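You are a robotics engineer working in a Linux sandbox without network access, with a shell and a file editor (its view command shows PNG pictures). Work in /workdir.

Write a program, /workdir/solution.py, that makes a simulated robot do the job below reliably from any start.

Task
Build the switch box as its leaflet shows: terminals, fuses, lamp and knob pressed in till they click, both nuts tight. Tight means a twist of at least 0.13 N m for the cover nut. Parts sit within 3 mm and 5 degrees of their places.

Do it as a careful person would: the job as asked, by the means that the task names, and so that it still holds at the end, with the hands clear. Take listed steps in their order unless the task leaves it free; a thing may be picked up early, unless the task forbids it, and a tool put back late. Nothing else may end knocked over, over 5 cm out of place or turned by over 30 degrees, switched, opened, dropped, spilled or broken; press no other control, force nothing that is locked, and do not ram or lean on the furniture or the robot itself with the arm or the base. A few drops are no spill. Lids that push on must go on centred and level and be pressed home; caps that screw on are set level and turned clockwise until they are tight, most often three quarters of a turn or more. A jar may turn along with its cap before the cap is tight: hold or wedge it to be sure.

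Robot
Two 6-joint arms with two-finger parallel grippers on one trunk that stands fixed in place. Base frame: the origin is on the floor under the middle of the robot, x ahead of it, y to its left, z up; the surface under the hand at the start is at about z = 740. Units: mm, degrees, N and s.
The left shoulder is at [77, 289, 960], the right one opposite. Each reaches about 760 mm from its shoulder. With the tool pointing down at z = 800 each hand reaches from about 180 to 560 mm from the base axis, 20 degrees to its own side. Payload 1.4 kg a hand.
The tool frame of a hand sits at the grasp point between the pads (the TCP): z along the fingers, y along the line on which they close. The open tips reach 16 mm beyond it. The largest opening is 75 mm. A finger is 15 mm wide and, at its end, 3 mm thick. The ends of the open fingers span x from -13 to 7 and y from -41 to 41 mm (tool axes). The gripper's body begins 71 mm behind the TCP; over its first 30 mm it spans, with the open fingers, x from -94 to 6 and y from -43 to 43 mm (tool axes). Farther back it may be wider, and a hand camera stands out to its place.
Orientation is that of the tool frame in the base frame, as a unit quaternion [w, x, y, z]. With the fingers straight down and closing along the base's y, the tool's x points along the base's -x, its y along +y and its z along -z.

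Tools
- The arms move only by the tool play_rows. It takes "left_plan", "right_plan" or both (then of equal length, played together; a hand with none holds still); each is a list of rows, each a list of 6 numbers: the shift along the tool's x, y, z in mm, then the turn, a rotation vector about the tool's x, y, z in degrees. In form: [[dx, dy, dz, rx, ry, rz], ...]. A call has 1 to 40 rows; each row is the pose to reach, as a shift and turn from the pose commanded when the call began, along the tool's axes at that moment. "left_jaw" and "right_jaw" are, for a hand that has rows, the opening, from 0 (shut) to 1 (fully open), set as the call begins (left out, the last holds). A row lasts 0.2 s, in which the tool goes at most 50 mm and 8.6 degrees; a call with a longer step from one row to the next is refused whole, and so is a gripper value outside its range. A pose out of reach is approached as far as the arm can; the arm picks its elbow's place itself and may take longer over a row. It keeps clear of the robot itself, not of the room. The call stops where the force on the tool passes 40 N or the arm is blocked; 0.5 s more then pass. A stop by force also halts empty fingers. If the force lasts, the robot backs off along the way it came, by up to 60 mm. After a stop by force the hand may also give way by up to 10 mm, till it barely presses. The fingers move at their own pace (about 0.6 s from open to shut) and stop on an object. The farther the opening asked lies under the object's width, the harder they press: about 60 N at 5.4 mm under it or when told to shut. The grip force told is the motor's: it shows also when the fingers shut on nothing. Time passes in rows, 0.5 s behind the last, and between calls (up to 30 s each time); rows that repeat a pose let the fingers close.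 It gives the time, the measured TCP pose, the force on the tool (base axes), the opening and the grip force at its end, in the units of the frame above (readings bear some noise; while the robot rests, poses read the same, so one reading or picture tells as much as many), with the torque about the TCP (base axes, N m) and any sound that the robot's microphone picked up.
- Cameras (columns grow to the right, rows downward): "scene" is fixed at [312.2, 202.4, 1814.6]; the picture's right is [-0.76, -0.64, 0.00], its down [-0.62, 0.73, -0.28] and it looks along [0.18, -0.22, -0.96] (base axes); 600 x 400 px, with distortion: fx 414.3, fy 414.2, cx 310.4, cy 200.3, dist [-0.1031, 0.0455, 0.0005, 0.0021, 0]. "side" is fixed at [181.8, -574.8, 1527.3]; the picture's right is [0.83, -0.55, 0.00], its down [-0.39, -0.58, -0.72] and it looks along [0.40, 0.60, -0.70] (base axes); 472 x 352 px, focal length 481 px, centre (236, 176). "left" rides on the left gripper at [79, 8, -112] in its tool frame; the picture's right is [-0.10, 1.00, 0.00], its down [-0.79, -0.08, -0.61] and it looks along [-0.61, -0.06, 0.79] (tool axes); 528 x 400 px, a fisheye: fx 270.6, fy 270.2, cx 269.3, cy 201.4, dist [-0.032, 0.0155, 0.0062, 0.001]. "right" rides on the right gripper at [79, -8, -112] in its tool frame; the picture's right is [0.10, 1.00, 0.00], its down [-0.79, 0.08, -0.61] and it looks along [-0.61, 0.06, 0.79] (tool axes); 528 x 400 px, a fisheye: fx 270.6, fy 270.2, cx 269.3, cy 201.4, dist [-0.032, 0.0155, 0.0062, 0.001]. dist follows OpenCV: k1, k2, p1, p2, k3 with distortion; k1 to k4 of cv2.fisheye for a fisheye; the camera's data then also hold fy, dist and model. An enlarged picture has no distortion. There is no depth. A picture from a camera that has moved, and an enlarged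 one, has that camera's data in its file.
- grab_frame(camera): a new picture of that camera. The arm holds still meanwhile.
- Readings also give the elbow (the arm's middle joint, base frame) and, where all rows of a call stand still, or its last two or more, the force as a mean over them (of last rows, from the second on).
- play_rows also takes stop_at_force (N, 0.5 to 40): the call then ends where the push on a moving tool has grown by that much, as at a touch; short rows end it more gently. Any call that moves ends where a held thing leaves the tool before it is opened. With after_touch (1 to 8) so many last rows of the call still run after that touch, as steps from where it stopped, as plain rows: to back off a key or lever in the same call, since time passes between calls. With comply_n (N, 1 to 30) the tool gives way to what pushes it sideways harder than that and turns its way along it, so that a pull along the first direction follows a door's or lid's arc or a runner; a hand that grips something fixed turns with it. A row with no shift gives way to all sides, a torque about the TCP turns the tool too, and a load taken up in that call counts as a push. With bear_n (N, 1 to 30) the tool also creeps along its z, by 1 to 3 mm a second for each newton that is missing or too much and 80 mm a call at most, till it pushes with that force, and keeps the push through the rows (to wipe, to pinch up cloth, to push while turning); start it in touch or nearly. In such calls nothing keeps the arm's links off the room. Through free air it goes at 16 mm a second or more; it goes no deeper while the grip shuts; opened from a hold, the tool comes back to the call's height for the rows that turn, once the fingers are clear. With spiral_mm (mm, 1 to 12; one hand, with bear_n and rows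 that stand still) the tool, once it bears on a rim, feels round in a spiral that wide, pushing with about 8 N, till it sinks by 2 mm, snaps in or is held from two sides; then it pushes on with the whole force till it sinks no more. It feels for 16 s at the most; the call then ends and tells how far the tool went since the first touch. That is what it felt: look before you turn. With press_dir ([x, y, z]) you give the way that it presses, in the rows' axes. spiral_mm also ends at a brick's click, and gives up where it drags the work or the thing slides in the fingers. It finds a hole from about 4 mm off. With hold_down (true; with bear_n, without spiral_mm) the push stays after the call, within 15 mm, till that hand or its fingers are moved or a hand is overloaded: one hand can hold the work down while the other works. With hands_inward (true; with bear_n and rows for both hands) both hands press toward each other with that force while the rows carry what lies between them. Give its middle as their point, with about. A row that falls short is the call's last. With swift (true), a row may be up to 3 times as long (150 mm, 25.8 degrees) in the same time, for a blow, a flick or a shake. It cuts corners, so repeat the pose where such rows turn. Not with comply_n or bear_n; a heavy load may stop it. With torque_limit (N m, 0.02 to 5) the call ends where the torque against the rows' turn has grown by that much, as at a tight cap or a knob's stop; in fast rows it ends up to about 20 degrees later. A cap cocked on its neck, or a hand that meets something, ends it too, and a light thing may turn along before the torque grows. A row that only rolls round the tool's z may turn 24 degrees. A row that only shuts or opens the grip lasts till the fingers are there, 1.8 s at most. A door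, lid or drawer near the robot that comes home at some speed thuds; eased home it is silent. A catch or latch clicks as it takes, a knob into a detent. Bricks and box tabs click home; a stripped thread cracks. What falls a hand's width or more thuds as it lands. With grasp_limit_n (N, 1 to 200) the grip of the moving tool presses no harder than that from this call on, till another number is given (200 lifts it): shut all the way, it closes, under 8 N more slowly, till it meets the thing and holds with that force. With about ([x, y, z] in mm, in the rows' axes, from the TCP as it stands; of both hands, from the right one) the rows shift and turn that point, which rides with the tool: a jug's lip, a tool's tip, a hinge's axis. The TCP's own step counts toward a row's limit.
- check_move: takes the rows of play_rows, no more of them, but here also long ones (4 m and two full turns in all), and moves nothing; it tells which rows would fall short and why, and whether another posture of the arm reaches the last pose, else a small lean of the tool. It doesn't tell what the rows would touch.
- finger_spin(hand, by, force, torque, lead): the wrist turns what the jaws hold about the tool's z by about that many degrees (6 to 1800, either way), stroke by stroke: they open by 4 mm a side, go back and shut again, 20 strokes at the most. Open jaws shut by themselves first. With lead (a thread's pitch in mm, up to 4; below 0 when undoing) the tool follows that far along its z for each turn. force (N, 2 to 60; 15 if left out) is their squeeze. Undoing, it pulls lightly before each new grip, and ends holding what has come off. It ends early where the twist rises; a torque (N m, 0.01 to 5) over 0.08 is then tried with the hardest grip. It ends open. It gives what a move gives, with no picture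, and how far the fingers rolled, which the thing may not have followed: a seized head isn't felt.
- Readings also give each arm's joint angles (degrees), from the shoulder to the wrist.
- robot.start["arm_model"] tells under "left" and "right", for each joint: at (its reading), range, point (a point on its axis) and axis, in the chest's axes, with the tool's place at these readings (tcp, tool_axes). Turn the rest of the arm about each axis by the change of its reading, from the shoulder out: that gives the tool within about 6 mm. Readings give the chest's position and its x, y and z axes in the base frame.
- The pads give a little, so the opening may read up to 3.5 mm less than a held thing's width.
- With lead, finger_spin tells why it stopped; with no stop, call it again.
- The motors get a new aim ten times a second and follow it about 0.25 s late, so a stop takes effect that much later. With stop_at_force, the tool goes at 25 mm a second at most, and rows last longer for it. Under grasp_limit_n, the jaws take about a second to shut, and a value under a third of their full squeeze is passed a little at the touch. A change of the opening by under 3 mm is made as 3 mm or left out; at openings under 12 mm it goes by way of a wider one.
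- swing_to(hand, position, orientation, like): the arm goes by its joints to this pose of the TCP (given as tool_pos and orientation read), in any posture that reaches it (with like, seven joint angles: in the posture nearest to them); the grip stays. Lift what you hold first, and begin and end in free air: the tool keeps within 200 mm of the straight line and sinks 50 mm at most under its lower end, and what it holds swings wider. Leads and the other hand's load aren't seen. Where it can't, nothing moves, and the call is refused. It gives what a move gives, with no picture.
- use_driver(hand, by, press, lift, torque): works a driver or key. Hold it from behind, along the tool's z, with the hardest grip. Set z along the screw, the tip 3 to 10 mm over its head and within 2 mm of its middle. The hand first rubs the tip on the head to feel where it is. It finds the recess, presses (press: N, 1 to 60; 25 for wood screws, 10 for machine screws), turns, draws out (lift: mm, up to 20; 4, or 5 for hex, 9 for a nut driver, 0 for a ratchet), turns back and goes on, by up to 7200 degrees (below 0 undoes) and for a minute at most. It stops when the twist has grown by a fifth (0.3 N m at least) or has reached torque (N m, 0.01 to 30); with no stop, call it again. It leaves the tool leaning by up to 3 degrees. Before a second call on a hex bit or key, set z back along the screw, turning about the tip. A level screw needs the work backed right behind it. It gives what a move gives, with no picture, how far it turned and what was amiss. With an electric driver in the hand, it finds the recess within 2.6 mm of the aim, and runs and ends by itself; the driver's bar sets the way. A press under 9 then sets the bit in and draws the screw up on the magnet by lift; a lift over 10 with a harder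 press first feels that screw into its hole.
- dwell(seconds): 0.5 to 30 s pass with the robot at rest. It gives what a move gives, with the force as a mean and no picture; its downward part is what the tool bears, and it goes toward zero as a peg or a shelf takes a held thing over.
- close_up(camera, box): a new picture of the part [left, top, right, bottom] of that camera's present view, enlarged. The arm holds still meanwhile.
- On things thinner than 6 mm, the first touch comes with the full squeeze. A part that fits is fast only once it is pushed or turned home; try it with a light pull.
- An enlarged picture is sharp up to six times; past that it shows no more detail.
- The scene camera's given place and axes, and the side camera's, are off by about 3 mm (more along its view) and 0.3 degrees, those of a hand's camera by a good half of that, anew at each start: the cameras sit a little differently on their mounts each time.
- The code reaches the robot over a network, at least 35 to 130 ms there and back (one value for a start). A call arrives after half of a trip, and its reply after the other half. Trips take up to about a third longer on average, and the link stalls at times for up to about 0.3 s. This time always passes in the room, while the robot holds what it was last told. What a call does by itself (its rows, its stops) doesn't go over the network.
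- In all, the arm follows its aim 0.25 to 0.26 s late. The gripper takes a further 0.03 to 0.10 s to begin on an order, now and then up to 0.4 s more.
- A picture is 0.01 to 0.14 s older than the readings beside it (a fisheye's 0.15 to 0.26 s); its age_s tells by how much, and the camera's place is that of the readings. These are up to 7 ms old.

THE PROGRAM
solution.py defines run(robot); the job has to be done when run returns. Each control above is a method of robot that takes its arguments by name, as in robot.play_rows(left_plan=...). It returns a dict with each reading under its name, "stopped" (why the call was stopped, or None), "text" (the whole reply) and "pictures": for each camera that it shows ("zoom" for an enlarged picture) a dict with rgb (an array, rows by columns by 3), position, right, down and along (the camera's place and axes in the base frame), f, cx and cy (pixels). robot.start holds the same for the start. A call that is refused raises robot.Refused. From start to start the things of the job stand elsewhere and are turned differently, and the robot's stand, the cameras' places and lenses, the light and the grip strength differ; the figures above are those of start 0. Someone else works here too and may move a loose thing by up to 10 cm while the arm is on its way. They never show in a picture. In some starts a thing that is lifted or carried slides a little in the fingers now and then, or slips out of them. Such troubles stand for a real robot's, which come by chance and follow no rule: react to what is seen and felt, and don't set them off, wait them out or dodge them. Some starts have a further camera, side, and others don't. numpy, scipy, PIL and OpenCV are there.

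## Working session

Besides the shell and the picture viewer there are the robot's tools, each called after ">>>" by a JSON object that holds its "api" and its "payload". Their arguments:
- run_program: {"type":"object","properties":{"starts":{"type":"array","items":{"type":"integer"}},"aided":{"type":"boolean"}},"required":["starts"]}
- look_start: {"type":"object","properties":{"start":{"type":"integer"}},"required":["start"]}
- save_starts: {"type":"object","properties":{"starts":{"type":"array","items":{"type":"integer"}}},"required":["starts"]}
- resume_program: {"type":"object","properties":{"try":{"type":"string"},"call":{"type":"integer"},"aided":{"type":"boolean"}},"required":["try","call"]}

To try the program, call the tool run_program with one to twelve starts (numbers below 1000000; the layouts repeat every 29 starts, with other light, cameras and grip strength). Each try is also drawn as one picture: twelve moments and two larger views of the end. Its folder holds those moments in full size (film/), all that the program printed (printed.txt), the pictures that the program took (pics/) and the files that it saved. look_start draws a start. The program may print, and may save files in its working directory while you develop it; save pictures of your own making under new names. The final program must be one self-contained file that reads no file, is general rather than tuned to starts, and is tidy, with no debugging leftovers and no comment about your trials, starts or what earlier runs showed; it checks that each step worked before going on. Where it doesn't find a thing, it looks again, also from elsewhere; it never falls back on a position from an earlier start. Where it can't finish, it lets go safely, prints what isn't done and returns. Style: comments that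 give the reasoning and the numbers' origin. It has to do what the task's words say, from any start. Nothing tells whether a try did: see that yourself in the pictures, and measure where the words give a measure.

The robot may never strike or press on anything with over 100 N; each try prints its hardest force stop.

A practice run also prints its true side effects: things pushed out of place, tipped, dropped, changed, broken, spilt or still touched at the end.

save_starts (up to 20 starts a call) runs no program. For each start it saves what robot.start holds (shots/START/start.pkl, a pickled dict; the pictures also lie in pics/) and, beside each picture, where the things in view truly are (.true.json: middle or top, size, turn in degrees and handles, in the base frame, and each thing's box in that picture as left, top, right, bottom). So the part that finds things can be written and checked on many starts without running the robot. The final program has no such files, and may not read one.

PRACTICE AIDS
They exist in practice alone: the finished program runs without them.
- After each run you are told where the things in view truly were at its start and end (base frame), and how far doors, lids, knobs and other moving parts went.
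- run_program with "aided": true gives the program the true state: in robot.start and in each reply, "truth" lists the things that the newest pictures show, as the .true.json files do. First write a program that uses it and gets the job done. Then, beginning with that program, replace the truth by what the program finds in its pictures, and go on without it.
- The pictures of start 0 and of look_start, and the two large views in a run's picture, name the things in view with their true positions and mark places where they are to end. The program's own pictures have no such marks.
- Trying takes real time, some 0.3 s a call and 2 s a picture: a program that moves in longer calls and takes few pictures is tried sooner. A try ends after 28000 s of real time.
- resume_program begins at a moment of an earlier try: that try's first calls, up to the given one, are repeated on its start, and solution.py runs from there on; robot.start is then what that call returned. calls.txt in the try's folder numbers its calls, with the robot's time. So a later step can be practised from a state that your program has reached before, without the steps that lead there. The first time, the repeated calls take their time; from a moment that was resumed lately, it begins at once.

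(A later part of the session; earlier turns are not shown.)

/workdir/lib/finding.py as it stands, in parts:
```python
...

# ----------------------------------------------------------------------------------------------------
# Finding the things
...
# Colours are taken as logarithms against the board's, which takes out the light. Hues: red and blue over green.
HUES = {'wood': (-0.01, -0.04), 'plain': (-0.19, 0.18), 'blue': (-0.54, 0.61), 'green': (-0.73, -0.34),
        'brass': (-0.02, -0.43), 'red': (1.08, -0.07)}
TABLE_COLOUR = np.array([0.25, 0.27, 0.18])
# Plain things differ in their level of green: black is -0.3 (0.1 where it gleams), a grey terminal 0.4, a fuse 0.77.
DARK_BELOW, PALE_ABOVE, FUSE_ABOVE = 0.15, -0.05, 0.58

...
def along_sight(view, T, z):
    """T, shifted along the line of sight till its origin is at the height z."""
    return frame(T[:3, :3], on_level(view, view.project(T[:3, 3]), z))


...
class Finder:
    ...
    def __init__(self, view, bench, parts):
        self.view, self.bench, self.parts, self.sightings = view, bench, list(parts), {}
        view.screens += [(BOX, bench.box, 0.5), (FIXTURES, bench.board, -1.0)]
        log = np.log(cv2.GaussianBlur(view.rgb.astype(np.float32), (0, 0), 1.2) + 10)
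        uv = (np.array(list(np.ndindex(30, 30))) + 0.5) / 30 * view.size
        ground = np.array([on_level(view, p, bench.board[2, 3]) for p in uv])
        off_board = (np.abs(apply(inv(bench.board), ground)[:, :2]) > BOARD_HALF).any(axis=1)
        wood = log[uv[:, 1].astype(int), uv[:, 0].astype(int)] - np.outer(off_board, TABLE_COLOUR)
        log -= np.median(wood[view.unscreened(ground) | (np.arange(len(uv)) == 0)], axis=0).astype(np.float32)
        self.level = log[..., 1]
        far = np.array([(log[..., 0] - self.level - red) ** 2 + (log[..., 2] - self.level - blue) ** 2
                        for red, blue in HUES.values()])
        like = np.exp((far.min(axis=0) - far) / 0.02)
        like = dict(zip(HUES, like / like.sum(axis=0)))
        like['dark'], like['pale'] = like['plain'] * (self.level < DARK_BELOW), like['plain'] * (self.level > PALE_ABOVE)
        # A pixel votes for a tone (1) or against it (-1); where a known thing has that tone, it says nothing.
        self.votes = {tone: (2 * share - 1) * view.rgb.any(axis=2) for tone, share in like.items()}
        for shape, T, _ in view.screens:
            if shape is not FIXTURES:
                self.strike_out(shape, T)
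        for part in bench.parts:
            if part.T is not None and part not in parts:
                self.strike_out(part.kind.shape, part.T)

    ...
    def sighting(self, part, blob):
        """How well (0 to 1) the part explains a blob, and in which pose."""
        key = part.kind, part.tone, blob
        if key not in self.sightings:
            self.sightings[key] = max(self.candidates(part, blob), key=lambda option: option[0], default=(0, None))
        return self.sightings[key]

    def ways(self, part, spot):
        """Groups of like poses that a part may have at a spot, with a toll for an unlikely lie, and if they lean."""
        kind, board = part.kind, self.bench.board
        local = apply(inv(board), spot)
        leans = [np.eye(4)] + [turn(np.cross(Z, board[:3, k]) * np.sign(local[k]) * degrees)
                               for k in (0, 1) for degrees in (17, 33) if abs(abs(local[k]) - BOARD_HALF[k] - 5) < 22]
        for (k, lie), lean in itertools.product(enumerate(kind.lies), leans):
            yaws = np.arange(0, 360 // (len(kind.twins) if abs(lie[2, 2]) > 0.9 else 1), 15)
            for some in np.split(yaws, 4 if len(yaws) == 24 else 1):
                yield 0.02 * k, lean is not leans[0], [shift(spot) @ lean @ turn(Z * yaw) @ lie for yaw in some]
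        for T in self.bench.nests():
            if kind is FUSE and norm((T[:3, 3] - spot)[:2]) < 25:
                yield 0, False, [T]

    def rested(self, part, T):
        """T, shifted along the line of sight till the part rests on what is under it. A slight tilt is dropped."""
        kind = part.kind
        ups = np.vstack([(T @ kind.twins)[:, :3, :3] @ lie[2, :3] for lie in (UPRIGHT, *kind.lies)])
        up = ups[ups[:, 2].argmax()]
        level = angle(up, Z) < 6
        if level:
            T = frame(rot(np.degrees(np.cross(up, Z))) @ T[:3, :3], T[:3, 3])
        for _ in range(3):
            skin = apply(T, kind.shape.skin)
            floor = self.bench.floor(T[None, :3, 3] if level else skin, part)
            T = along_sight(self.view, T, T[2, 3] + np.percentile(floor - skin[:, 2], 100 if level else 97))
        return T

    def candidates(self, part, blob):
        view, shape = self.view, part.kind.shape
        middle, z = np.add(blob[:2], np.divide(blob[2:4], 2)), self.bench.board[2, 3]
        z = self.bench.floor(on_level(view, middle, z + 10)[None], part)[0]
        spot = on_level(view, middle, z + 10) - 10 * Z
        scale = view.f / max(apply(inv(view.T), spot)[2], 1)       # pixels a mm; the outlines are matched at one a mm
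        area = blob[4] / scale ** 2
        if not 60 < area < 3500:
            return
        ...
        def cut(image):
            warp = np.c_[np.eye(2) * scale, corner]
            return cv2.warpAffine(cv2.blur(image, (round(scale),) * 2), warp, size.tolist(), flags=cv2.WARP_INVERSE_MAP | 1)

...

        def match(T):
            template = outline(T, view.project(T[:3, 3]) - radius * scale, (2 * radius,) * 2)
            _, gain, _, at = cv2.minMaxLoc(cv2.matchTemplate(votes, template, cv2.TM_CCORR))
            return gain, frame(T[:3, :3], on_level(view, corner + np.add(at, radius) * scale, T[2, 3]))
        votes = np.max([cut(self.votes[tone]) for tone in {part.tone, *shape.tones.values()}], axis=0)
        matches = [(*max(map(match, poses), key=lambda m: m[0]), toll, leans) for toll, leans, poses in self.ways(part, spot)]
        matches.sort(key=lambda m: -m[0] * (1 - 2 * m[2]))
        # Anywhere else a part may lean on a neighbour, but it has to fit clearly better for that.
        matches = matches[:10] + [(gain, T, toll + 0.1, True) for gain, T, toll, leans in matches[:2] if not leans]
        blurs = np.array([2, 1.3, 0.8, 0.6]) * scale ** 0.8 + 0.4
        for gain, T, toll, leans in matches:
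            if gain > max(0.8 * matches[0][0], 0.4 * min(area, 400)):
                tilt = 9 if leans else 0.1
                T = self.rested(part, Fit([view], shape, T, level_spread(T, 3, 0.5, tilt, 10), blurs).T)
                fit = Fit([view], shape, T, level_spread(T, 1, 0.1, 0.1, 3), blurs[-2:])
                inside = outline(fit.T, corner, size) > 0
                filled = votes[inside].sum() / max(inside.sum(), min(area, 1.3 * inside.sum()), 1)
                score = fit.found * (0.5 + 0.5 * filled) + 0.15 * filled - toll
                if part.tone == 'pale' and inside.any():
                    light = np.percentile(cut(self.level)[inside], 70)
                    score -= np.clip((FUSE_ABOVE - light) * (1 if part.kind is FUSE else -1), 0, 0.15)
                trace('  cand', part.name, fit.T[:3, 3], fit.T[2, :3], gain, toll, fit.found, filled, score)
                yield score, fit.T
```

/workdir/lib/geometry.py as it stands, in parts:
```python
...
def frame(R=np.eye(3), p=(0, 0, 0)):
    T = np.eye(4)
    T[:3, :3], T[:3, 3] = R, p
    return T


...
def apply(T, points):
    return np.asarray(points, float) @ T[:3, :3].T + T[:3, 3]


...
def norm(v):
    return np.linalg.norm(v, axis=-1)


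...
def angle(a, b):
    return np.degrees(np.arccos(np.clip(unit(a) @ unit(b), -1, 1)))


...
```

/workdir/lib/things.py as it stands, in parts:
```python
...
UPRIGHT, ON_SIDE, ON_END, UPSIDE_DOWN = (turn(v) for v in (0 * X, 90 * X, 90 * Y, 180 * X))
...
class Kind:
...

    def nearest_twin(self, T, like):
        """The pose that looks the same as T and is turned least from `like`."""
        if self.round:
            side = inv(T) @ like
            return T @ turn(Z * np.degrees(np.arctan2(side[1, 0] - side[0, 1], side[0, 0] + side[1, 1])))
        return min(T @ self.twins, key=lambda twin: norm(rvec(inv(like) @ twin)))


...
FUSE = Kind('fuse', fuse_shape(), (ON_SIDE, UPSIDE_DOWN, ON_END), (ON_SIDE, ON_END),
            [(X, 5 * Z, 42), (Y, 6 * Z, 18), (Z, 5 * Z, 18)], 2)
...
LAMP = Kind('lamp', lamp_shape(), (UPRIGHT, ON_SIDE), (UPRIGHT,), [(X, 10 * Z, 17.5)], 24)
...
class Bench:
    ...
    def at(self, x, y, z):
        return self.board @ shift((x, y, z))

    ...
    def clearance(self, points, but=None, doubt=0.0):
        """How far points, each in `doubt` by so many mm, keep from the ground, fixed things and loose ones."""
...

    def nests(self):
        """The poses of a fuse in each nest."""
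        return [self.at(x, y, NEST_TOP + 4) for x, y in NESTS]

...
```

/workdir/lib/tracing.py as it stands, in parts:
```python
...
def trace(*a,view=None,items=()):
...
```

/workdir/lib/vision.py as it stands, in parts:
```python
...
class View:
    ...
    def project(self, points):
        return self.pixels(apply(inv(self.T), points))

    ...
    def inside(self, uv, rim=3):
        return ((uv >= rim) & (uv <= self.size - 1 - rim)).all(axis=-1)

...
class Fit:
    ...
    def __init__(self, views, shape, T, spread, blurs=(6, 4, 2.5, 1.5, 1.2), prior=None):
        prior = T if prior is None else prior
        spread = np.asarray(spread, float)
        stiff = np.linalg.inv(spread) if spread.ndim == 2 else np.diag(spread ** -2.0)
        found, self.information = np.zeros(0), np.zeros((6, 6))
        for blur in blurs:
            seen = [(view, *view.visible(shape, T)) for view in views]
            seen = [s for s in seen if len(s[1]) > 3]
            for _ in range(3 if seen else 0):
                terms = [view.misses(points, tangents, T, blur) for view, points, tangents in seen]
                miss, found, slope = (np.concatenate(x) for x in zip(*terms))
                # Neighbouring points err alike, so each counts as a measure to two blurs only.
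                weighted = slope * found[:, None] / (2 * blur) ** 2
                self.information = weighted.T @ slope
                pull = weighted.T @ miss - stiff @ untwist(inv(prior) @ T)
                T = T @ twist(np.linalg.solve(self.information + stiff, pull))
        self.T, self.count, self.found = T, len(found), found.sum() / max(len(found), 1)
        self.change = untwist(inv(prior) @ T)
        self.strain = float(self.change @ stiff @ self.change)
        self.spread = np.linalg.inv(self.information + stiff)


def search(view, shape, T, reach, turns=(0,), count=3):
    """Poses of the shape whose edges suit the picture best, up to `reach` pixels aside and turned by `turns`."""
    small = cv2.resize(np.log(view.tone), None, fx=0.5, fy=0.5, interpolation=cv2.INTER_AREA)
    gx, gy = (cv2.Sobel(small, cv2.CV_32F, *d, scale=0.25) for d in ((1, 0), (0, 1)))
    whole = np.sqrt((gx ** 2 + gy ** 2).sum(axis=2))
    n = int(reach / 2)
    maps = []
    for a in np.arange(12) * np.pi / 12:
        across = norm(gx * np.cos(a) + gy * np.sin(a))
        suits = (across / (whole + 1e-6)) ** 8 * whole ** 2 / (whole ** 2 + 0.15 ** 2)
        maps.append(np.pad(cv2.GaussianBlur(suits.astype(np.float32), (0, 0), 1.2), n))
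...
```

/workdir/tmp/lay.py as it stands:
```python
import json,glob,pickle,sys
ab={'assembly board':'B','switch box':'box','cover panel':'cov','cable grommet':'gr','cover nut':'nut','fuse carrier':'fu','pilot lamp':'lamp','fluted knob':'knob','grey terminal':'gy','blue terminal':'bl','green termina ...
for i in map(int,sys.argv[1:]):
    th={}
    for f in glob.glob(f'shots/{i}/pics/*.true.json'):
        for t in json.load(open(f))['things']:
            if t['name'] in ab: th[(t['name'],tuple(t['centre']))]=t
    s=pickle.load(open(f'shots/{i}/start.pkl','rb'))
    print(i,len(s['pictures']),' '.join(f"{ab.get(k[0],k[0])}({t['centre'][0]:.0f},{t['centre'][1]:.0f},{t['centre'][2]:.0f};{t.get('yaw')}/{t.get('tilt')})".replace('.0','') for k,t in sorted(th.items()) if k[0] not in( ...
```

View /workdir/tmp/c.png

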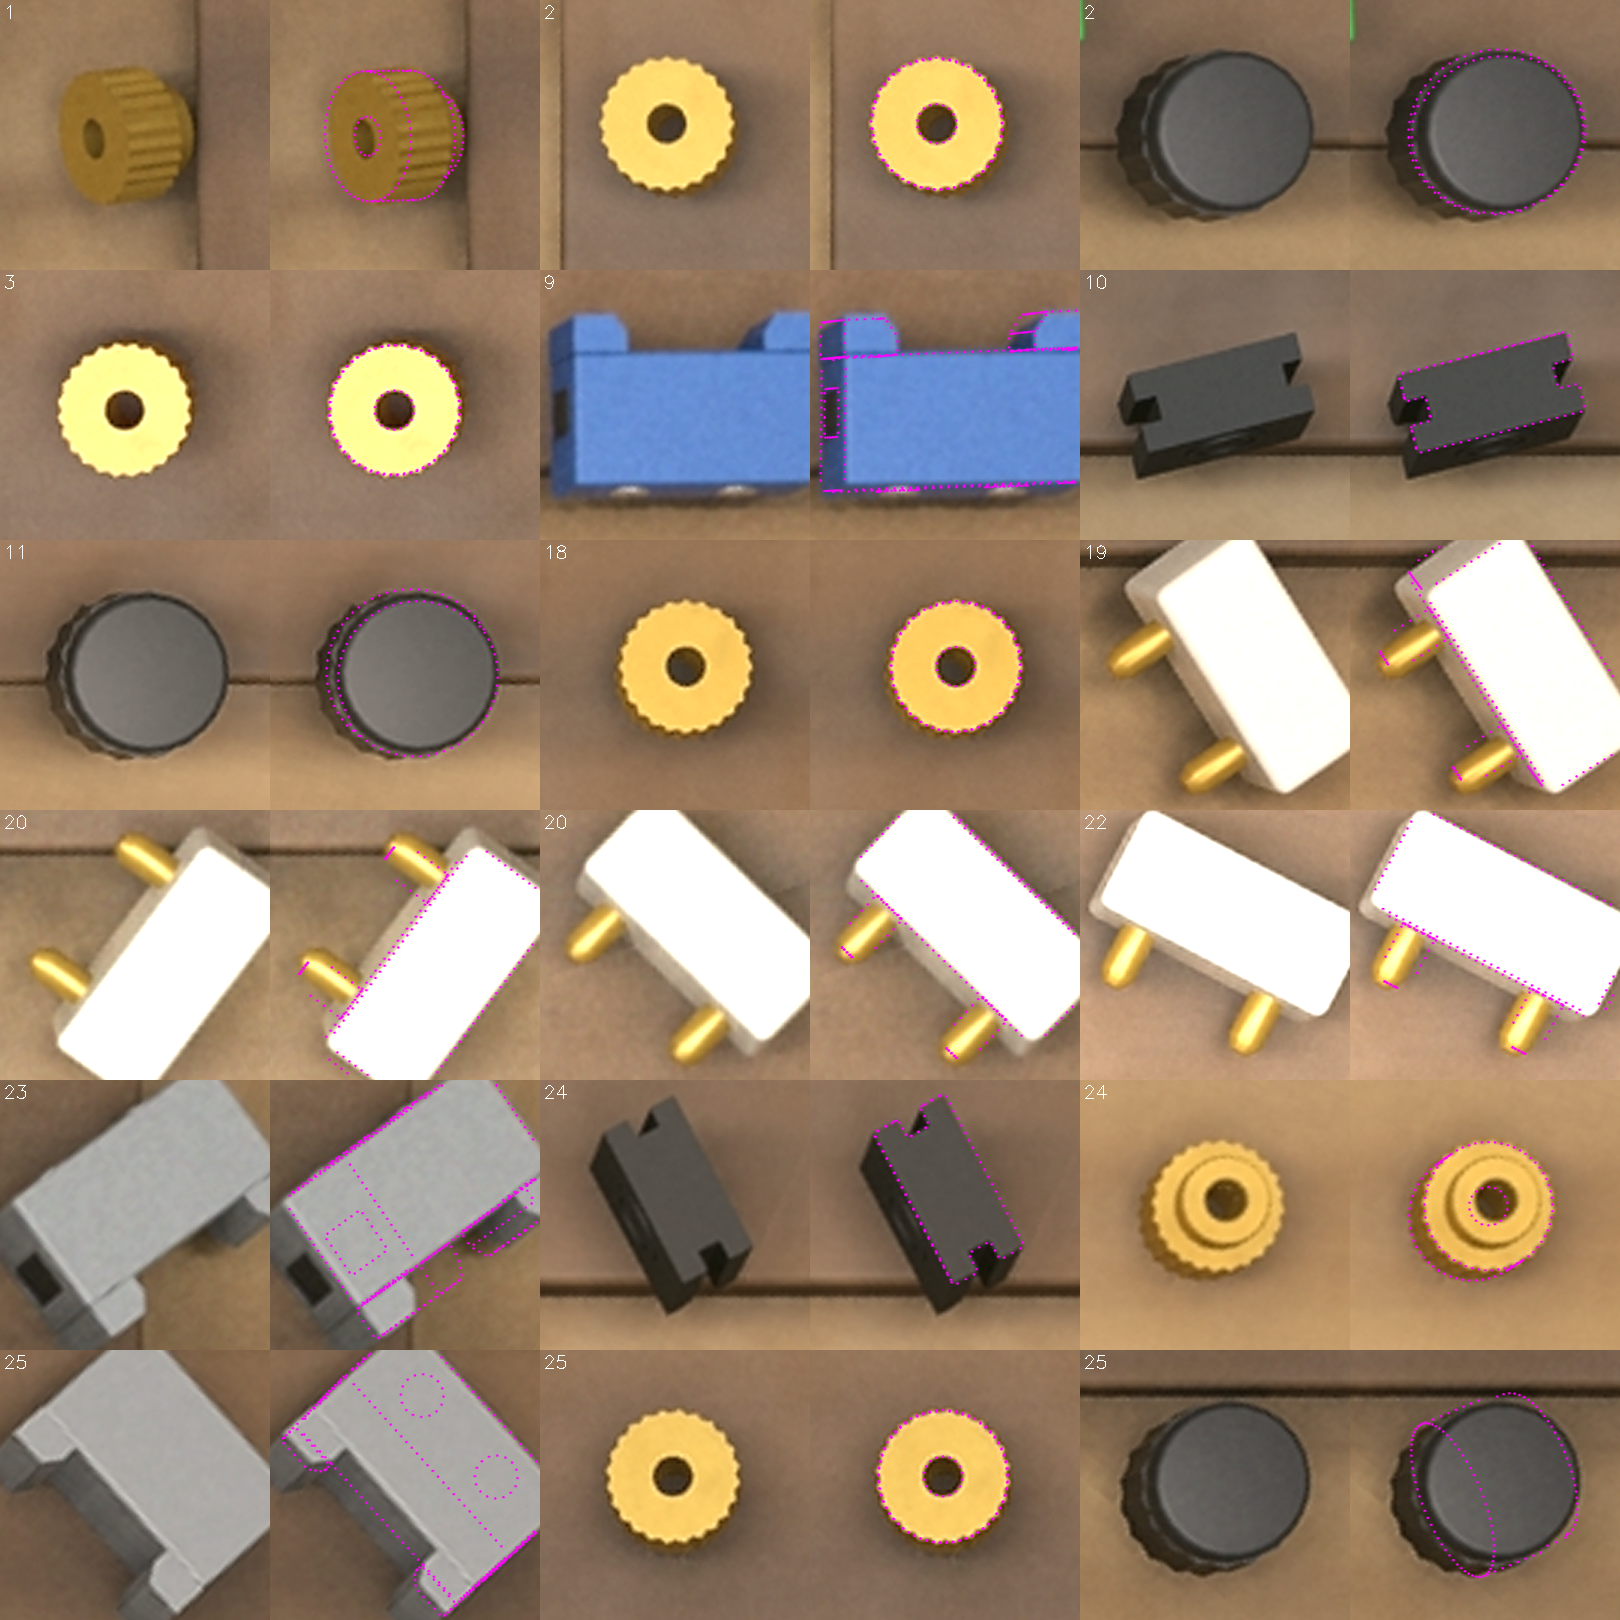

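```bash
cd /workdir && python3 - <<'E'
s=open('lib/vision.py').read()
s=s.replace("""        self.T, self.count, self.found = T, len(found), found.sum() / max(len(found), 1)
""","""        self.T, self.count, self.found = T, len(found), found.sum() / max(len(found), 1)
        self.shown = found, [apply(T, points) for _, points, _ in seen]
""")
s=s.replace("""

def search(view""",'''
    def evidence(self, view, cell):
        """The length of edges, in cells of so many pixels, that speak for the fit, less those that speak against it.

        Edges that fall together in the picture count once."""
        found, points = self.shown
        if not len(points):
            return 0.0
        cells = np.unique(view.project(points[0]) // cell, axis=0, return_inverse=True)[1].ravel()
        return (np.bincount(cells, found) / np.bincount(cells) - 0.35).sum()


def search(view''',1)
open('lib/vision.py','w').write(s)
s=open('lib/finding.py').read()
s=s.replace("""HUES = {'wood': (-0.01, -0.04), 'plain': (-0.19, 0.18), 'blue': (-0.54, 0.61), 'green': (-0.73, -0.34),
        'brass': (-0.02, -0.43), 'red': (1.08, -0.07)}
""","""# A shaded face is lit by the wood round it, so each hue is taken as the way from two thirds of it to the whole.
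HUES = {'wood': (0, 0), 'plain': (-0.19, 0.18), 'blue': (-0.54, 0.61), 'green': (-0.73, -0.34),
        'brass': (-0.02, -0.45), 'red': (1.08, -0.07)}
""")
s=s.replace("""        far = np.array([(log[..., 0] - self.level - red) ** 2 + (log[..., 2] - self.level - blue) ** 2
                        for red, blue in HUES.values()])
        like = np.exp((far.min(axis=0) - far) / 0.02)
""","""        far = np.array([np.minimum(*((log[..., 0] - self.level - share * red) ** 2
                                     + (log[..., 2] - self.level - share * blue) ** 2 for share in (0.67, 1)))
                        for red, blue in HUES.values()])
        like = np.exp((far.min(axis=0) - far) / 0.008)
""")
s=s.replace("""        like['dark'], like['pale'] = like['plain'] * (self.level < DARK_BELOW), like['plain'] * (self.level > PALE_ABOVE)
""","""        like['dark'] = np.maximum(like['plain'] * (self.level < DARK_BELOW), self.level < BLACK_BELOW)
        like['pale'] = like['plain'] * np.clip(0.5 + 2 * (self.level - PALE_ABOVE), 0.3, 1)
""")
s=s.replace("DARK_BELOW, PALE_ABOVE, FUSE_ABOVE = 0.15, -0.05, 0.58","BLACK_BELOW, DARK_BELOW, PALE_ABOVE, FUSE_ABOVE = -0.55, 0.15, -0.15, 0.58")
s=s.replace("""            self.sightings[key] = max(self.candidates(part, blob), key=lambda option: option[0], default=(0, None))
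""","""            self.sightings[key] = max(self.candidates(part, blob), key=lambda option: option[0], default=(0, 0, None))[1:]
""")
a=s.index("        # Anywhere else a part may lean");b=s.index("        blurs = ")
s=s[:a]+"""        matches = matches[:10] + [(gain, T, toll, True) for gain, T, toll, leans in matches[:2] if not leans]
"""+s[b:]
a=s.index("                score = fit.found * (0.5")
s=s[:a]+"""                score = fit.found * (0.5 + 0.5 * filled) + 0.15 * filled
                if part.tone == 'pale' and inside.any():
                    light = np.percentile(cut(self.level)[inside], 70)
                    score -= np.clip((FUSE_ABOVE - light) * (1 if part.kind is FUSE else -1), 0, 0.15)
                worth = fit.evidence(view, 1.6 * scale) / (4 * part.kind.radius) + 0.5 * filled - toll
                worth -= 0.15 * self.unpropped(part, fit.T)
                trace('  cand', part.name, fit.T[:3, 3], fit.T[2, :3], gain, toll, self.unpropped(part, fit.T), fit.found, filled, score, worth)
                yield worth, score, fit.T
"""
a=s.index("    def rested(");b=s.index("    def candidates(")
s=s[:a]+'''    def rested(self, part, T):
        """T, shifted along the line of sight till the part rests on what is under it. A slight tilt is dropped."""
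        up = part.kind.up(T)
        level = angle(up, Z) < 6
        if level:
            T = frame(rot(np.degrees(np.cross(up, Z))) @ T[:3, :3], T[:3, 3])
        for _ in range(3):
            skin = apply(T, part.kind.shape.skin)
            floor = self.bench.floor(T[None, :3, 3] if level else skin, part)
            T = along_sight(self.view, T, T[2, 3] + np.percentile(floor - skin[:, 2], 100 if level else 97))
        return T

    def unpropped(self, part, T):
        """Whether a part is tilted without bearing on two levels. It may still lean on a neighbour, but seldom does."""
        skin = apply(T, part.kind.shape.skin)
        floor = self.bench.floor(skin, part)
        return angle(part.kind.up(T), Z) > 3 and np.ptp(floor[skin[:, 2] - floor < (skin[:, 2] - floor).min() + 4.5]) < 5

'''+s[b:]
open('lib/finding.py','w').write(s)
s=open('lib/things.py').read()
s=s.replace("""    def nearest_twin(self""",'''    def up(self, T):
        """The direction of the part at T that would be straight up in the lie that it is nearest to."""
        ups = np.vstack([(T @ self.twins)[:, :3, :3] @ lie[2, :3] for lie in (UPRIGHT, *self.lies)])
        return ups[ups[:, 2].argmax()]

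    def nearest_twin(self''')
open('lib/things.py','w').write(s)
E
cd tmp && python3 f3.py
```

```text
3 1.0+5.8s 6.8 0.74 0.84 0.69 0.95 [-0.4 -0.8 -0.2]  ['fuse carr d=[-1. -6.  5.] tilt 90/0']
4 0.9+4.4s 5.3 0.78 0.79 0.66 0.94 [ 0.3 -0.6 -0. ]  ['cable gro d=[ 6. -4. -6.] tilt 90/0']
10 0.9+6.0s 5.9 0.75 0.84 0.86 0.95 [ 0.3 -0.  -0. ]  ['pilot lam d=[-1.  1.  6.] tilt 6/0']
21 0.9+5.3s 6.9 0.72 0.81 0.82 0.97 [ 0.4 -0.2  0. ]  ['cable gro d=[-2. -6. -6.] tilt 90/0']
33 0.9+4.7s 5.5 0.80 0.82 0.88 0.95 [ 0.  -0.7 -0. ]  ['fuse carr d=[-0. -6.  5.] tilt 90/0']
35 0.9+4.8s -1.6 0.73 0.74 0.78 0.98 [ 0.2  0.4 -0. ]  ['fuse carr d=[ 0. -5.  5.] tilt 90/0']
```

View /workdir/tmp/c.png

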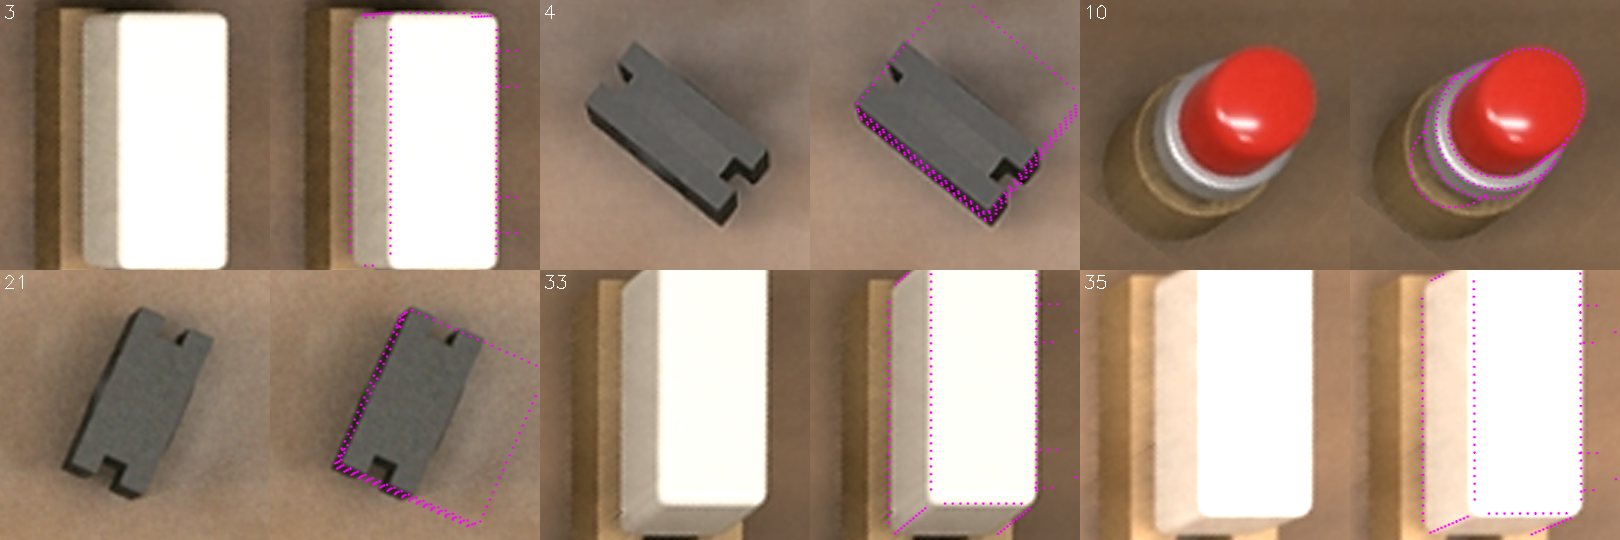

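```bash
cd /workdir/tmp && python3 f3.py 3 4 21 10 >/dev/null; awk '/SCENE/{s=$4} {print s, $0}' trace.txt | grep cand | grep -E "^(3 .*fuse carrier \[ ?55|4 .*grommet|21 .*grommet|10 .*lamp)" | cut -c1-150 | awk '$NF>0.3'
```

```text
3 [ 6s]   cand fuse carrier [ 555.52 -260.25  761.  ] [-0.  1.  0.] 891.78 0.00 False 0.73 0.74 0.75 0.75 
3 [ 6s]   cand fuse carrier [ 555.51 -265.31  766.  ] [-0.  0. -1.] 906.14 0.02 False 0.60 0.83 0.68 0.70 
3 [ 6s]   cand fuse carrier [ 555.5  -261.44  766.  ] [-0. -0.  1.] 867.73 0 False 0.95 0.75 0.94 0.81 
3 [ 6s]   cand fuse carrier [ 555.49 -265.79  773.  ] [ 0.  1. -0.] 838.54 0.00 False 0.79 0.66 0.76 0.81 
3 [ 6s]   cand fuse carrier [ 555.52 -260.25  761.  ] [-0.  1.  0.] 775.51 0.00 False 0.73 0.74 0.75 0.75 
3 [ 6s]   cand fuse carrier [ 555.49 -265.79  773.  ] [ 0.  1. -0.] 763.45 0.00 False 0.79 0.66 0.76 0.81 
3 [ 6s]   cand fuse carrier [ 555.52 -260.26  761.  ] [-0.  1.  0.] 891.78 0.00 False 0.73 0.74 0.75 0.75 
3 [ 6s]   cand fuse carrier [ 555.51 -265.31  766.  ] [-0.  0. -1.] 906.14 0.02 False 0.60 0.83 0.68 0.70 
4 [ 9s]   cand cable grommet [485.96 313.81 764.6 ] [ 0. -0.  1.] 501.92 0.00 False 0.91 0.89 0.99 1.22 
4 [ 9s]   cand cable grommet [486.08 313.92 764.6 ] [ 0.  0. -1.] 502.27 0.04 False 0.74 0.88 0.83 0.96 
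4 [ 9s]   cand cable grommet [484.82 312.82 766.05] [-1. -0. -0.] 491.06 0.06 False 0.69 0.88 0.78 0.81 
4 [ 9s]   cand cable grommet [484.55 312.71 766.05] [-1.  0.  0.] 488.49 0.06 False 0.62 0.92 0.74 0.83 
4 [ 9s]   cand cable grommet [485.96 313.81 764.6 ] [ 0. -0.  1.] 501.92 0.00 False 0.91 0.89 0.99 1.22 
4 [ 9s]   cand cable grommet [486.09 313.92 764.6 ] [ 0.  0. -1.] 502.27 0.04 False 0.74 0.88 0.83 0.97 
4 [ 9s]   cand cable grommet [439.42 113.95 758.55] [-0.  1. -0.] 709.87 0.02 False 0.52 0.66 0.53 0.43 
4 [ 9s]   cand cable grommet [439.38 113.91 758.55] [0. 1. 0.] 709.87 0.02 False 0.48 0.66 0.49 0.41 
4 [ 9s]   cand cable grommet [439.59 111.95 758.55] [ 0.  1. -0.] 690.19 0.02 False 0.46 0.64 0.47 0.33 
4 [ 9s]   cand cable grommet [439.58 111.96 758.55] [-0.  1.  0.] 690.19 0.02 False 0.47 0.63 0.48 0.33 
4 [ 9s]   cand cable grommet [439.39 113.91 758.55] [-0.  1. -0.] 709.87 0.02 False 0.51 0.66 0.53 0.41 
4 [ 9s]   cand cable grommet [439.34 113.86 758.55] [0. 1. 0.] 709.87 0.02 False 0.48 0.65 0.49 0.41 
4 [ 9s]   cand cable grommet [ 378.96 -159.42  758.55] [-0.  1.  0.] 563.39 0.02 False 0.47 0.63 0.48 0.47 
4 [ 9s]   cand cable grommet [ 378.84 -158.49  758.55] [-0.  1. -0.] 563.39 0.02 False 0.31 0.64 0.35 0.36 
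4 [ 9s]   cand cable grommet [ 381.64 -158.49  758.55] [-0.  1. -0.] 561.62 0.02 False 0.40 0.59 0.41 0.34 
4 [ 9s]   cand cable grommet [ 381.6  -158.54  758.55] [0. 1. 0.] 561.62 0.02 False 0.44 0.59 0.44 0.38 
4 [ 9s]   cand cable grommet [ 378.48 -156.23  764.6 ] [-0.  0.  1.] 520.76 0.00 False 0.32 0.74 0.39 0.31 
4 [ 9s]   cand cable grommet [ 380.56 -155.93  766.05] [-1. -0. -0.] 518.66 0.06 False 0.45 0.75 0.50 0.31 
10 [ 21s]   cand pilot lamp [ 557.33 -175.77  768.  ] [-0. -0.  1.] 268.64 0.00 False 0.87 0.47 0.71 0.98 
10 [ 21s]   cand pilot lamp [ 555.59 -173.61  773.84] [ 0.06 -0.1   0.99] 268.64 0.00 False 0.89 0.55 0.77 1.04 
21 [ 24s]   cand cable grommet [664.39  55.21 764.6 ] [-0.  0.  1.] 582.22 0.00 False 0.94 0.82 0.98 1.17 
21 [ 24s]   cand cable grommet [664.36  55.17 764.6 ] [-0. -0. -1.] 582.39 0.04 False 0.78 0.83 0.83 0.95 
21 [ 24s]   cand cable grommet [664.39  55.21 764.6 ] [-0.  0.  1.] 493.91 0.00 False 0.94 0.82 0.98 1.17 
21 [ 24s]   cand cable grommet [664.07  57.   766.05] [-1.  0.  0.] 559.57 0.06 False 0.72 0.79 0.76 0.80 
21 [ 24s]   cand cable grommet [664.01  56.89 766.05] [-1. -0. -0.] 558.56 0.06 False 0.67 0.78 0.72 0.77 
21 [ 24s]   cand cable grommet [664.01  56.88 766.05] [-1. -0. -0.] 528.34 0.06 False 0.67 0.78 0.72 0.77 
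21 [ 24s]   cand cable grommet [664.06  57.   766.05] [-1.  0.  0.] 527.98 0.06 False 0.72 0.79 0.76 0.78 
21 [ 24s]   cand cable grommet [664.36  55.17 764.6 ] [-0. -0. -1.] 494.74 0.04 False 0.78 0.83 0.83 0.94 
21 [ 24s]   cand cable grommet [662.99  55.14 764.47] [-0.08  0.75 -0.66] 469.34 0.02 True 0.66 0.65 0.64 0.58 
21 [ 24s]   cand cable grommet [662.79  55.14 764.13] [0.09 0.76 0.65] 468.76 0.02 True 0.69 0.65 0.67 0.52 
21 [ 24s]   cand cable grommet [664.39  55.21 764.6 ] [-0.  0.  1.] 582.22 0.00 False 0.94 0.82 0.98 1.17 
21 [ 24s]   cand cable grommet [664.36  55.16 764.6 ] [-0. -0. -1.] 582.39 0.04 False 0.78 0.83 0.83 0.95 
21 [ 24s]   cand cable grommet [ 480.24 -114.13  758.55] [ 0.  1. -0.] 528.13 0.02 False 0.46 0.57 0.44 0.43 
21 [ 24s]   cand cable grommet [ 479.06 -111.22  764.6 ] [0. 0. 1.] 506.04 0.00 False 0.43 0.71 0.48 0.38 
21 [ 24s]   cand cable grommet [ 479.63 -114.54  758.55] [-0.  1. -0.] 526.42 0.02 False 0.45 0.57 0.44 0.44 
21 [ 24s]   cand cable grommet [ 481.45 -112.47  758.55] [0. 1. 0.] 524.79 0.02 False 0.50 0.54 0.47 0.43 
21 [ 24s]   cand cable grommet [ 481.13 -111.48  758.55] [-0.  1.  0.] 524.79 0.02 False 0.47 0.54 0.44 0.35 
21 [ 24s]   cand cable grommet [ 478.76 -112.26  766.05] [-1.  0.  0.] 552.06 0.06 False 0.41 0.76 0.48 0.32 
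21 [ 24s]   cand cable grommet [ 478.7  -111.76  766.05] [-1. -0. -0.] 551.79 0.06 False 0.40 0.77 0.47 0.33 
21 [ 24s]   cand cable grommet [ 478.33 -111.06  766.05] [-1. -0. -0.] 522.33 0.06 False 0.46 0.76 0.52 0.37 
21 [ 25s]   cand cable grommet [389.69 111.09 758.55] [0. 1. 0.] 604.09 0.02 False 0.50 0.69 0.53 0.44 
21 [ 25s]   cand cable grommet [389.77 111.05 758.55] [-0.  1. -0.] 604.09 0.02 False 0.53 0.69 0.55 0.42 
21 [ 25s]   cand cable grommet [387.83 110.4  758.55] [-0.  1. -0.] 597.30 0.02 False 0.49 0.62 0.49 0.35 
21 [ 25s]   cand cable grommet [387.9  110.37 758.55] [0. 1. 0.] 597.30 0.02 False 0.50 0.62 0.50 0.34 
21 [ 25s]   cand cable grommet [389.63 111.09 758.55] [ 0.  1. -0.] 604.09 0.02 False 0.50 0.69 0.52 0.42 
21 [ 25s]   cand cable grommet [389.72 111.07 758.55] [-0.  1.  0.] 604.09 0.02 False 0.53 0.69 0.55 0.43 
```

```bash
cd /workdir && python3 - <<'E'
s=open('lib/finding.py').read()
s=s.replace("""        like['dark'] = np.maximum(like['plain'] * (self.level < DARK_BELOW), self.level < BLACK_BELOW)
""","""        # The board's sheen is half plain, so the less plain a pixel is, the darker it has to be to count as dark.
        plain = np.minimum((log[..., 2] - log[..., 0]) / np.ptp(HUES['plain']), 1)
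        like['dark'] = np.maximum(like['plain'] * (self.level < DARK_BELOW - 0.8 * (1 - plain)), self.level < BLACK_BELOW)
""")
s=s.replace("""        for T in self.bench.nests():
            if kind is FUSE and norm((T[:3, 3] - spot)[:2]) < 25:
                yield 0, False, [T]
""","""        for T in self.bench.stands(kind):
            if norm((T[:3, 3] - spot)[:2]) < 15:
                yield -0.15, False, [T]
""")
s=s.replace("gain > max(0.8 * matches[0][0], 0.4 * min(area, 400))","gain > max(0.7 * matches[0][0], 0.4 * min(area, 400))")
s=s.replace("for gain, T, toll, leans in matches[:2] if not leans]","for gain, T, toll, leans in matches[:2] if toll >= 0 and not leans]")
open('lib/finding.py','w').write(s)
s=open('lib/things.py').read()
a=s.index("    def nests(self)");b=s.index("# ------",a)
s=s[:a]+'''    def stands(self, kind):
        """The poses in which the board's fixtures hold this kind of part."""
        if kind is FUSE:
            return [self.at(x, y, NEST_TOP + 4) for x, y in NESTS]
        return [self.at(*LAMP_RING, 16)] if kind is LAMP else []

    def free_nests(self, part):
        nests = self.stands(FUSE) if part.kind is FUSE else []
        return [T for T in nests if self.clearance(apply(T, FUSE.shape.skin), part)[2] > 5]


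'''+s[b:]
open('lib/things.py','w').write(s)
E
cd tmp && python3 f3.py; grep found trace.txt | awk '{print $3,$4,$5,$6}' | sort -k4 -n | awk '{k=$2" "$3; if(c[k]++<2) print}'
```

```text
8 1.1+5.5s 1.5 0.81 0.81 0.77 0.97 [ 0.7 -0.6 -0. ] MISSING ['cable grommet'] ['fluted kn d=[ 54. 369.  17.] tilt 83/0']
21 1.1+7.1s 6.9 0.72 0.81 0.82 0.97 [ 0.4 -0.2  0. ]  ['fuse carr d=[-0. -5.  5.] tilt 90/0']
found cable grommet 0.38
found grey terminal 0.59
found fluted knob 0.65
found pilot lamp 0.65
found fuse carrier 0.66
found grey terminal 0.66
found pilot lamp 0.67
found blue terminal 0.69
found fuse carrier 0.69
found blue terminal 0.73
found cable grommet 0.78
found green terminal 0.79
found cover nut 0.84
found green terminal 0.86
found fluted knob 0.89
found cover nut 0.90
```

```bash
cd /workdir/tmp && python3 f3.py 8 21 >/dev/null; awk '/SCENE/{s=$4} {print s, $0}' trace.txt | grep -E "^(8 .*(found|knob|grommet)|21 .*cand fuse carrier \[ ?55)" | cut -c1-150 | awk '$NF>0.55 || /found/' | head -50; python3 lay.py 8
```

```text
8 [ 3s]   cand cable grommet [631.24 100.14 764.6 ] [0. 0. 1.] 500.77 0.00 False 0.90 0.84 0.95 1.21 
8 [ 3s]   cand cable grommet [631.34 100.17 764.6 ] [ 0. -0. -1.] 500.08 0.04 False 0.74 0.84 0.81 0.97 
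8 [ 3s]   cand cable grommet [630.04  99.87 766.05] [-1.  0.  0.] 515.90 0.06 False 0.59 0.85 0.67 0.69 
8 [ 3s]   cand cable grommet [629.5   99.21 766.05] [-1. -0.  0.] 512.82 0.06 False 0.63 0.84 0.70 0.80 
8 [ 3s]   cand cable grommet [631.23 100.14 764.6 ] [0. 0. 1.] 500.77 0.00 False 0.90 0.84 0.95 1.22 
8 [ 3s]   cand cable grommet [631.33 100.17 764.6 ] [ 0. -0. -1.] 500.08 0.04 False 0.74 0.84 0.81 0.97 
8 [ 3s]   cand cable grommet [380.49 237.99 764.6 ] [0. 0. 1.] 413.62 0.00 False 0.93 0.80 0.96 1.02 
8 [ 3s]   cand cable grommet [380.45 238.02 764.6 ] [ 0.  0. -1.] 411.28 0.04 False 0.68 0.80 0.73 0.83 
8 [ 3s]   cand cable grommet [379.19 239.1  766.05] [-1.  0. -0.] 399.39 0.06 False 0.65 0.77 0.69 0.64 
8 [ 3s]   cand cable grommet [381.48 236.38 766.05] [-1. -0.  0.] 398.67 0.06 False 0.70 0.80 0.75 0.76 
8 [ 3s]   cand cable grommet [380.48 238.   764.6 ] [0. 0. 1.] 413.62 0.00 False 0.93 0.80 0.96 1.02 
8 [ 3s]   cand cable grommet [380.42 237.98 764.6 ] [ 0.  0. -1.] 411.28 0.04 False 0.68 0.81 0.73 0.82 
8 [ 7s]   cand fluted knob [633.48 101.09 765.7 ] [0. 1. 0.] 445.51 0.04 False 0.61 0.69 0.62 0.64 
8 [ 7s]   cand fluted knob [631.89  99.38 765.7 ] [ 0.  1. -0.] 445.48 0.04 False 0.54 0.74 0.58 0.57 
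8 [ 7s]   cand fluted knob [633.3 101.2 765.7] [-0.  1. -0.] 445.51 0.04 False 0.59 0.68 0.59 0.62 
8 [ 7s]   cand fluted knob [379.17 237.21 765.7 ] [-0.  1. -0.] 373.80 0.04 False 0.61 0.70 0.63 0.65 
8 [ 7s]   cand fluted knob [381.39 238.9  765.7 ] [ 0.  1. -0.] 371.96 0.04 False 0.60 0.66 0.60 0.60 
8 [ 7s]   cand fluted knob [380.33 238.09 764.94] [-0.    0.99 -0.12] 373.80 0.04 True 0.85 0.86 0.92 0.59 
8 [ 7s]   cand fluted knob [380.41 237.95 764.98] [0.   0.99 0.12] 371.96 0.04 True 0.91 0.86 0.97 0.66 
8 [ 7s]   cand fluted knob [ 324.04 -131.65  748.  ] [ 0. -0.  1.] 467.94 0.00 False 0.91 0.67 0.86 1.08 
8 [ 7s]   cand fluted knob [ 324.07 -130.54  748.  ] [-0.  0. -1.] 468.89 0.02 False 0.87 0.69 0.84 0.94 
8 [ 7s]   cand fluted knob [ 323.9  -129.32  753.7 ] [0. 1. 0.] 445.55 0.04 False 0.58 0.69 0.60 0.56 
8 [ 7s]   cand fluted knob [ 324.34 -131.66  753.7 ] [ 0.  1. -0.] 444.11 0.04 False 0.59 0.74 0.63 0.60 
8 [ 7s]   cand fluted knob [ 324.   -131.97  749.45] [ 0.02 -0.17  0.99] 467.94 0.00 True 0.80 0.79 0.83 0.80 
8 [ 7s]   cand fluted knob [ 324.08 -130.54  748.  ] [-0.  0. -1.] 468.89 0.02 False 0.87 0.69 0.84 0.95 
8 [ 7s] found cover nut 1.02 [ 412.35 -126.28  759.3     0.     -0.      1.  ] [0.   1.01 1.02] 
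8 [ 7s] found cover nut 1.01 [448.98 287.9  759.3    0.     0.     1.  ] [0.   0.   1.01] 
8 [ 7s] found fluted knob 0.97 [380.41 237.95 764.98   0.     0.99   0.12] [0.62 0.86 0.97] 
8 [ 7s] found cable grommet 0.95 [631.23 100.14 764.6    0.     0.     1.  ] [0.   0.38 0.95] 
8 [ 7s] found blue terminal 0.92 [ 506.63 -120.48  759.      0.      1.     -0.  ] [0.   0.92] 
8 [ 7s] found green terminal 0.92 [ 322.71 -185.62  747.      0.      1.      0.  ] [0.92] 
8 [ 7s] found fuse carrier 0.85 [ 551.17 -210.37  766.      0.     -0.      1.  ] [0.33 0.84 0.85] 
8 [ 7s] found fuse carrier 0.84 [ 367.71 -176.3   761.     -0.      1.      0.  ] [0.09 0.33 0.84] 
8 [ 7s] found grey terminal 0.81 [ 620.92 -228.1   759.     -0.      1.     -0.  ] [0.   0.   0.81] 
8 [ 7s] found pilot lamp 0.71 [ 550.52 -269.9   768.     -0.     -0.      1.  ] [0.71] 
8 [ 7s] found cable grommet 0.38 [ 323.68 -134.12  746.55   -0.      1.     -0.  ] [0.   0.   0.38] Traceback (most recent call last):
  File "/workdir/tmp/lay.py", line 8, in <module>
    s=pickle.load(open(f'shots/{i}/start.pkl','rb'))
                  ~~~~^^^^^^^^^^^^^^^^^^^^^^^^^^^^^
FileNotFoundError: [Errno 2] No such file or directory: 'shots/8/start.pkl'
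```

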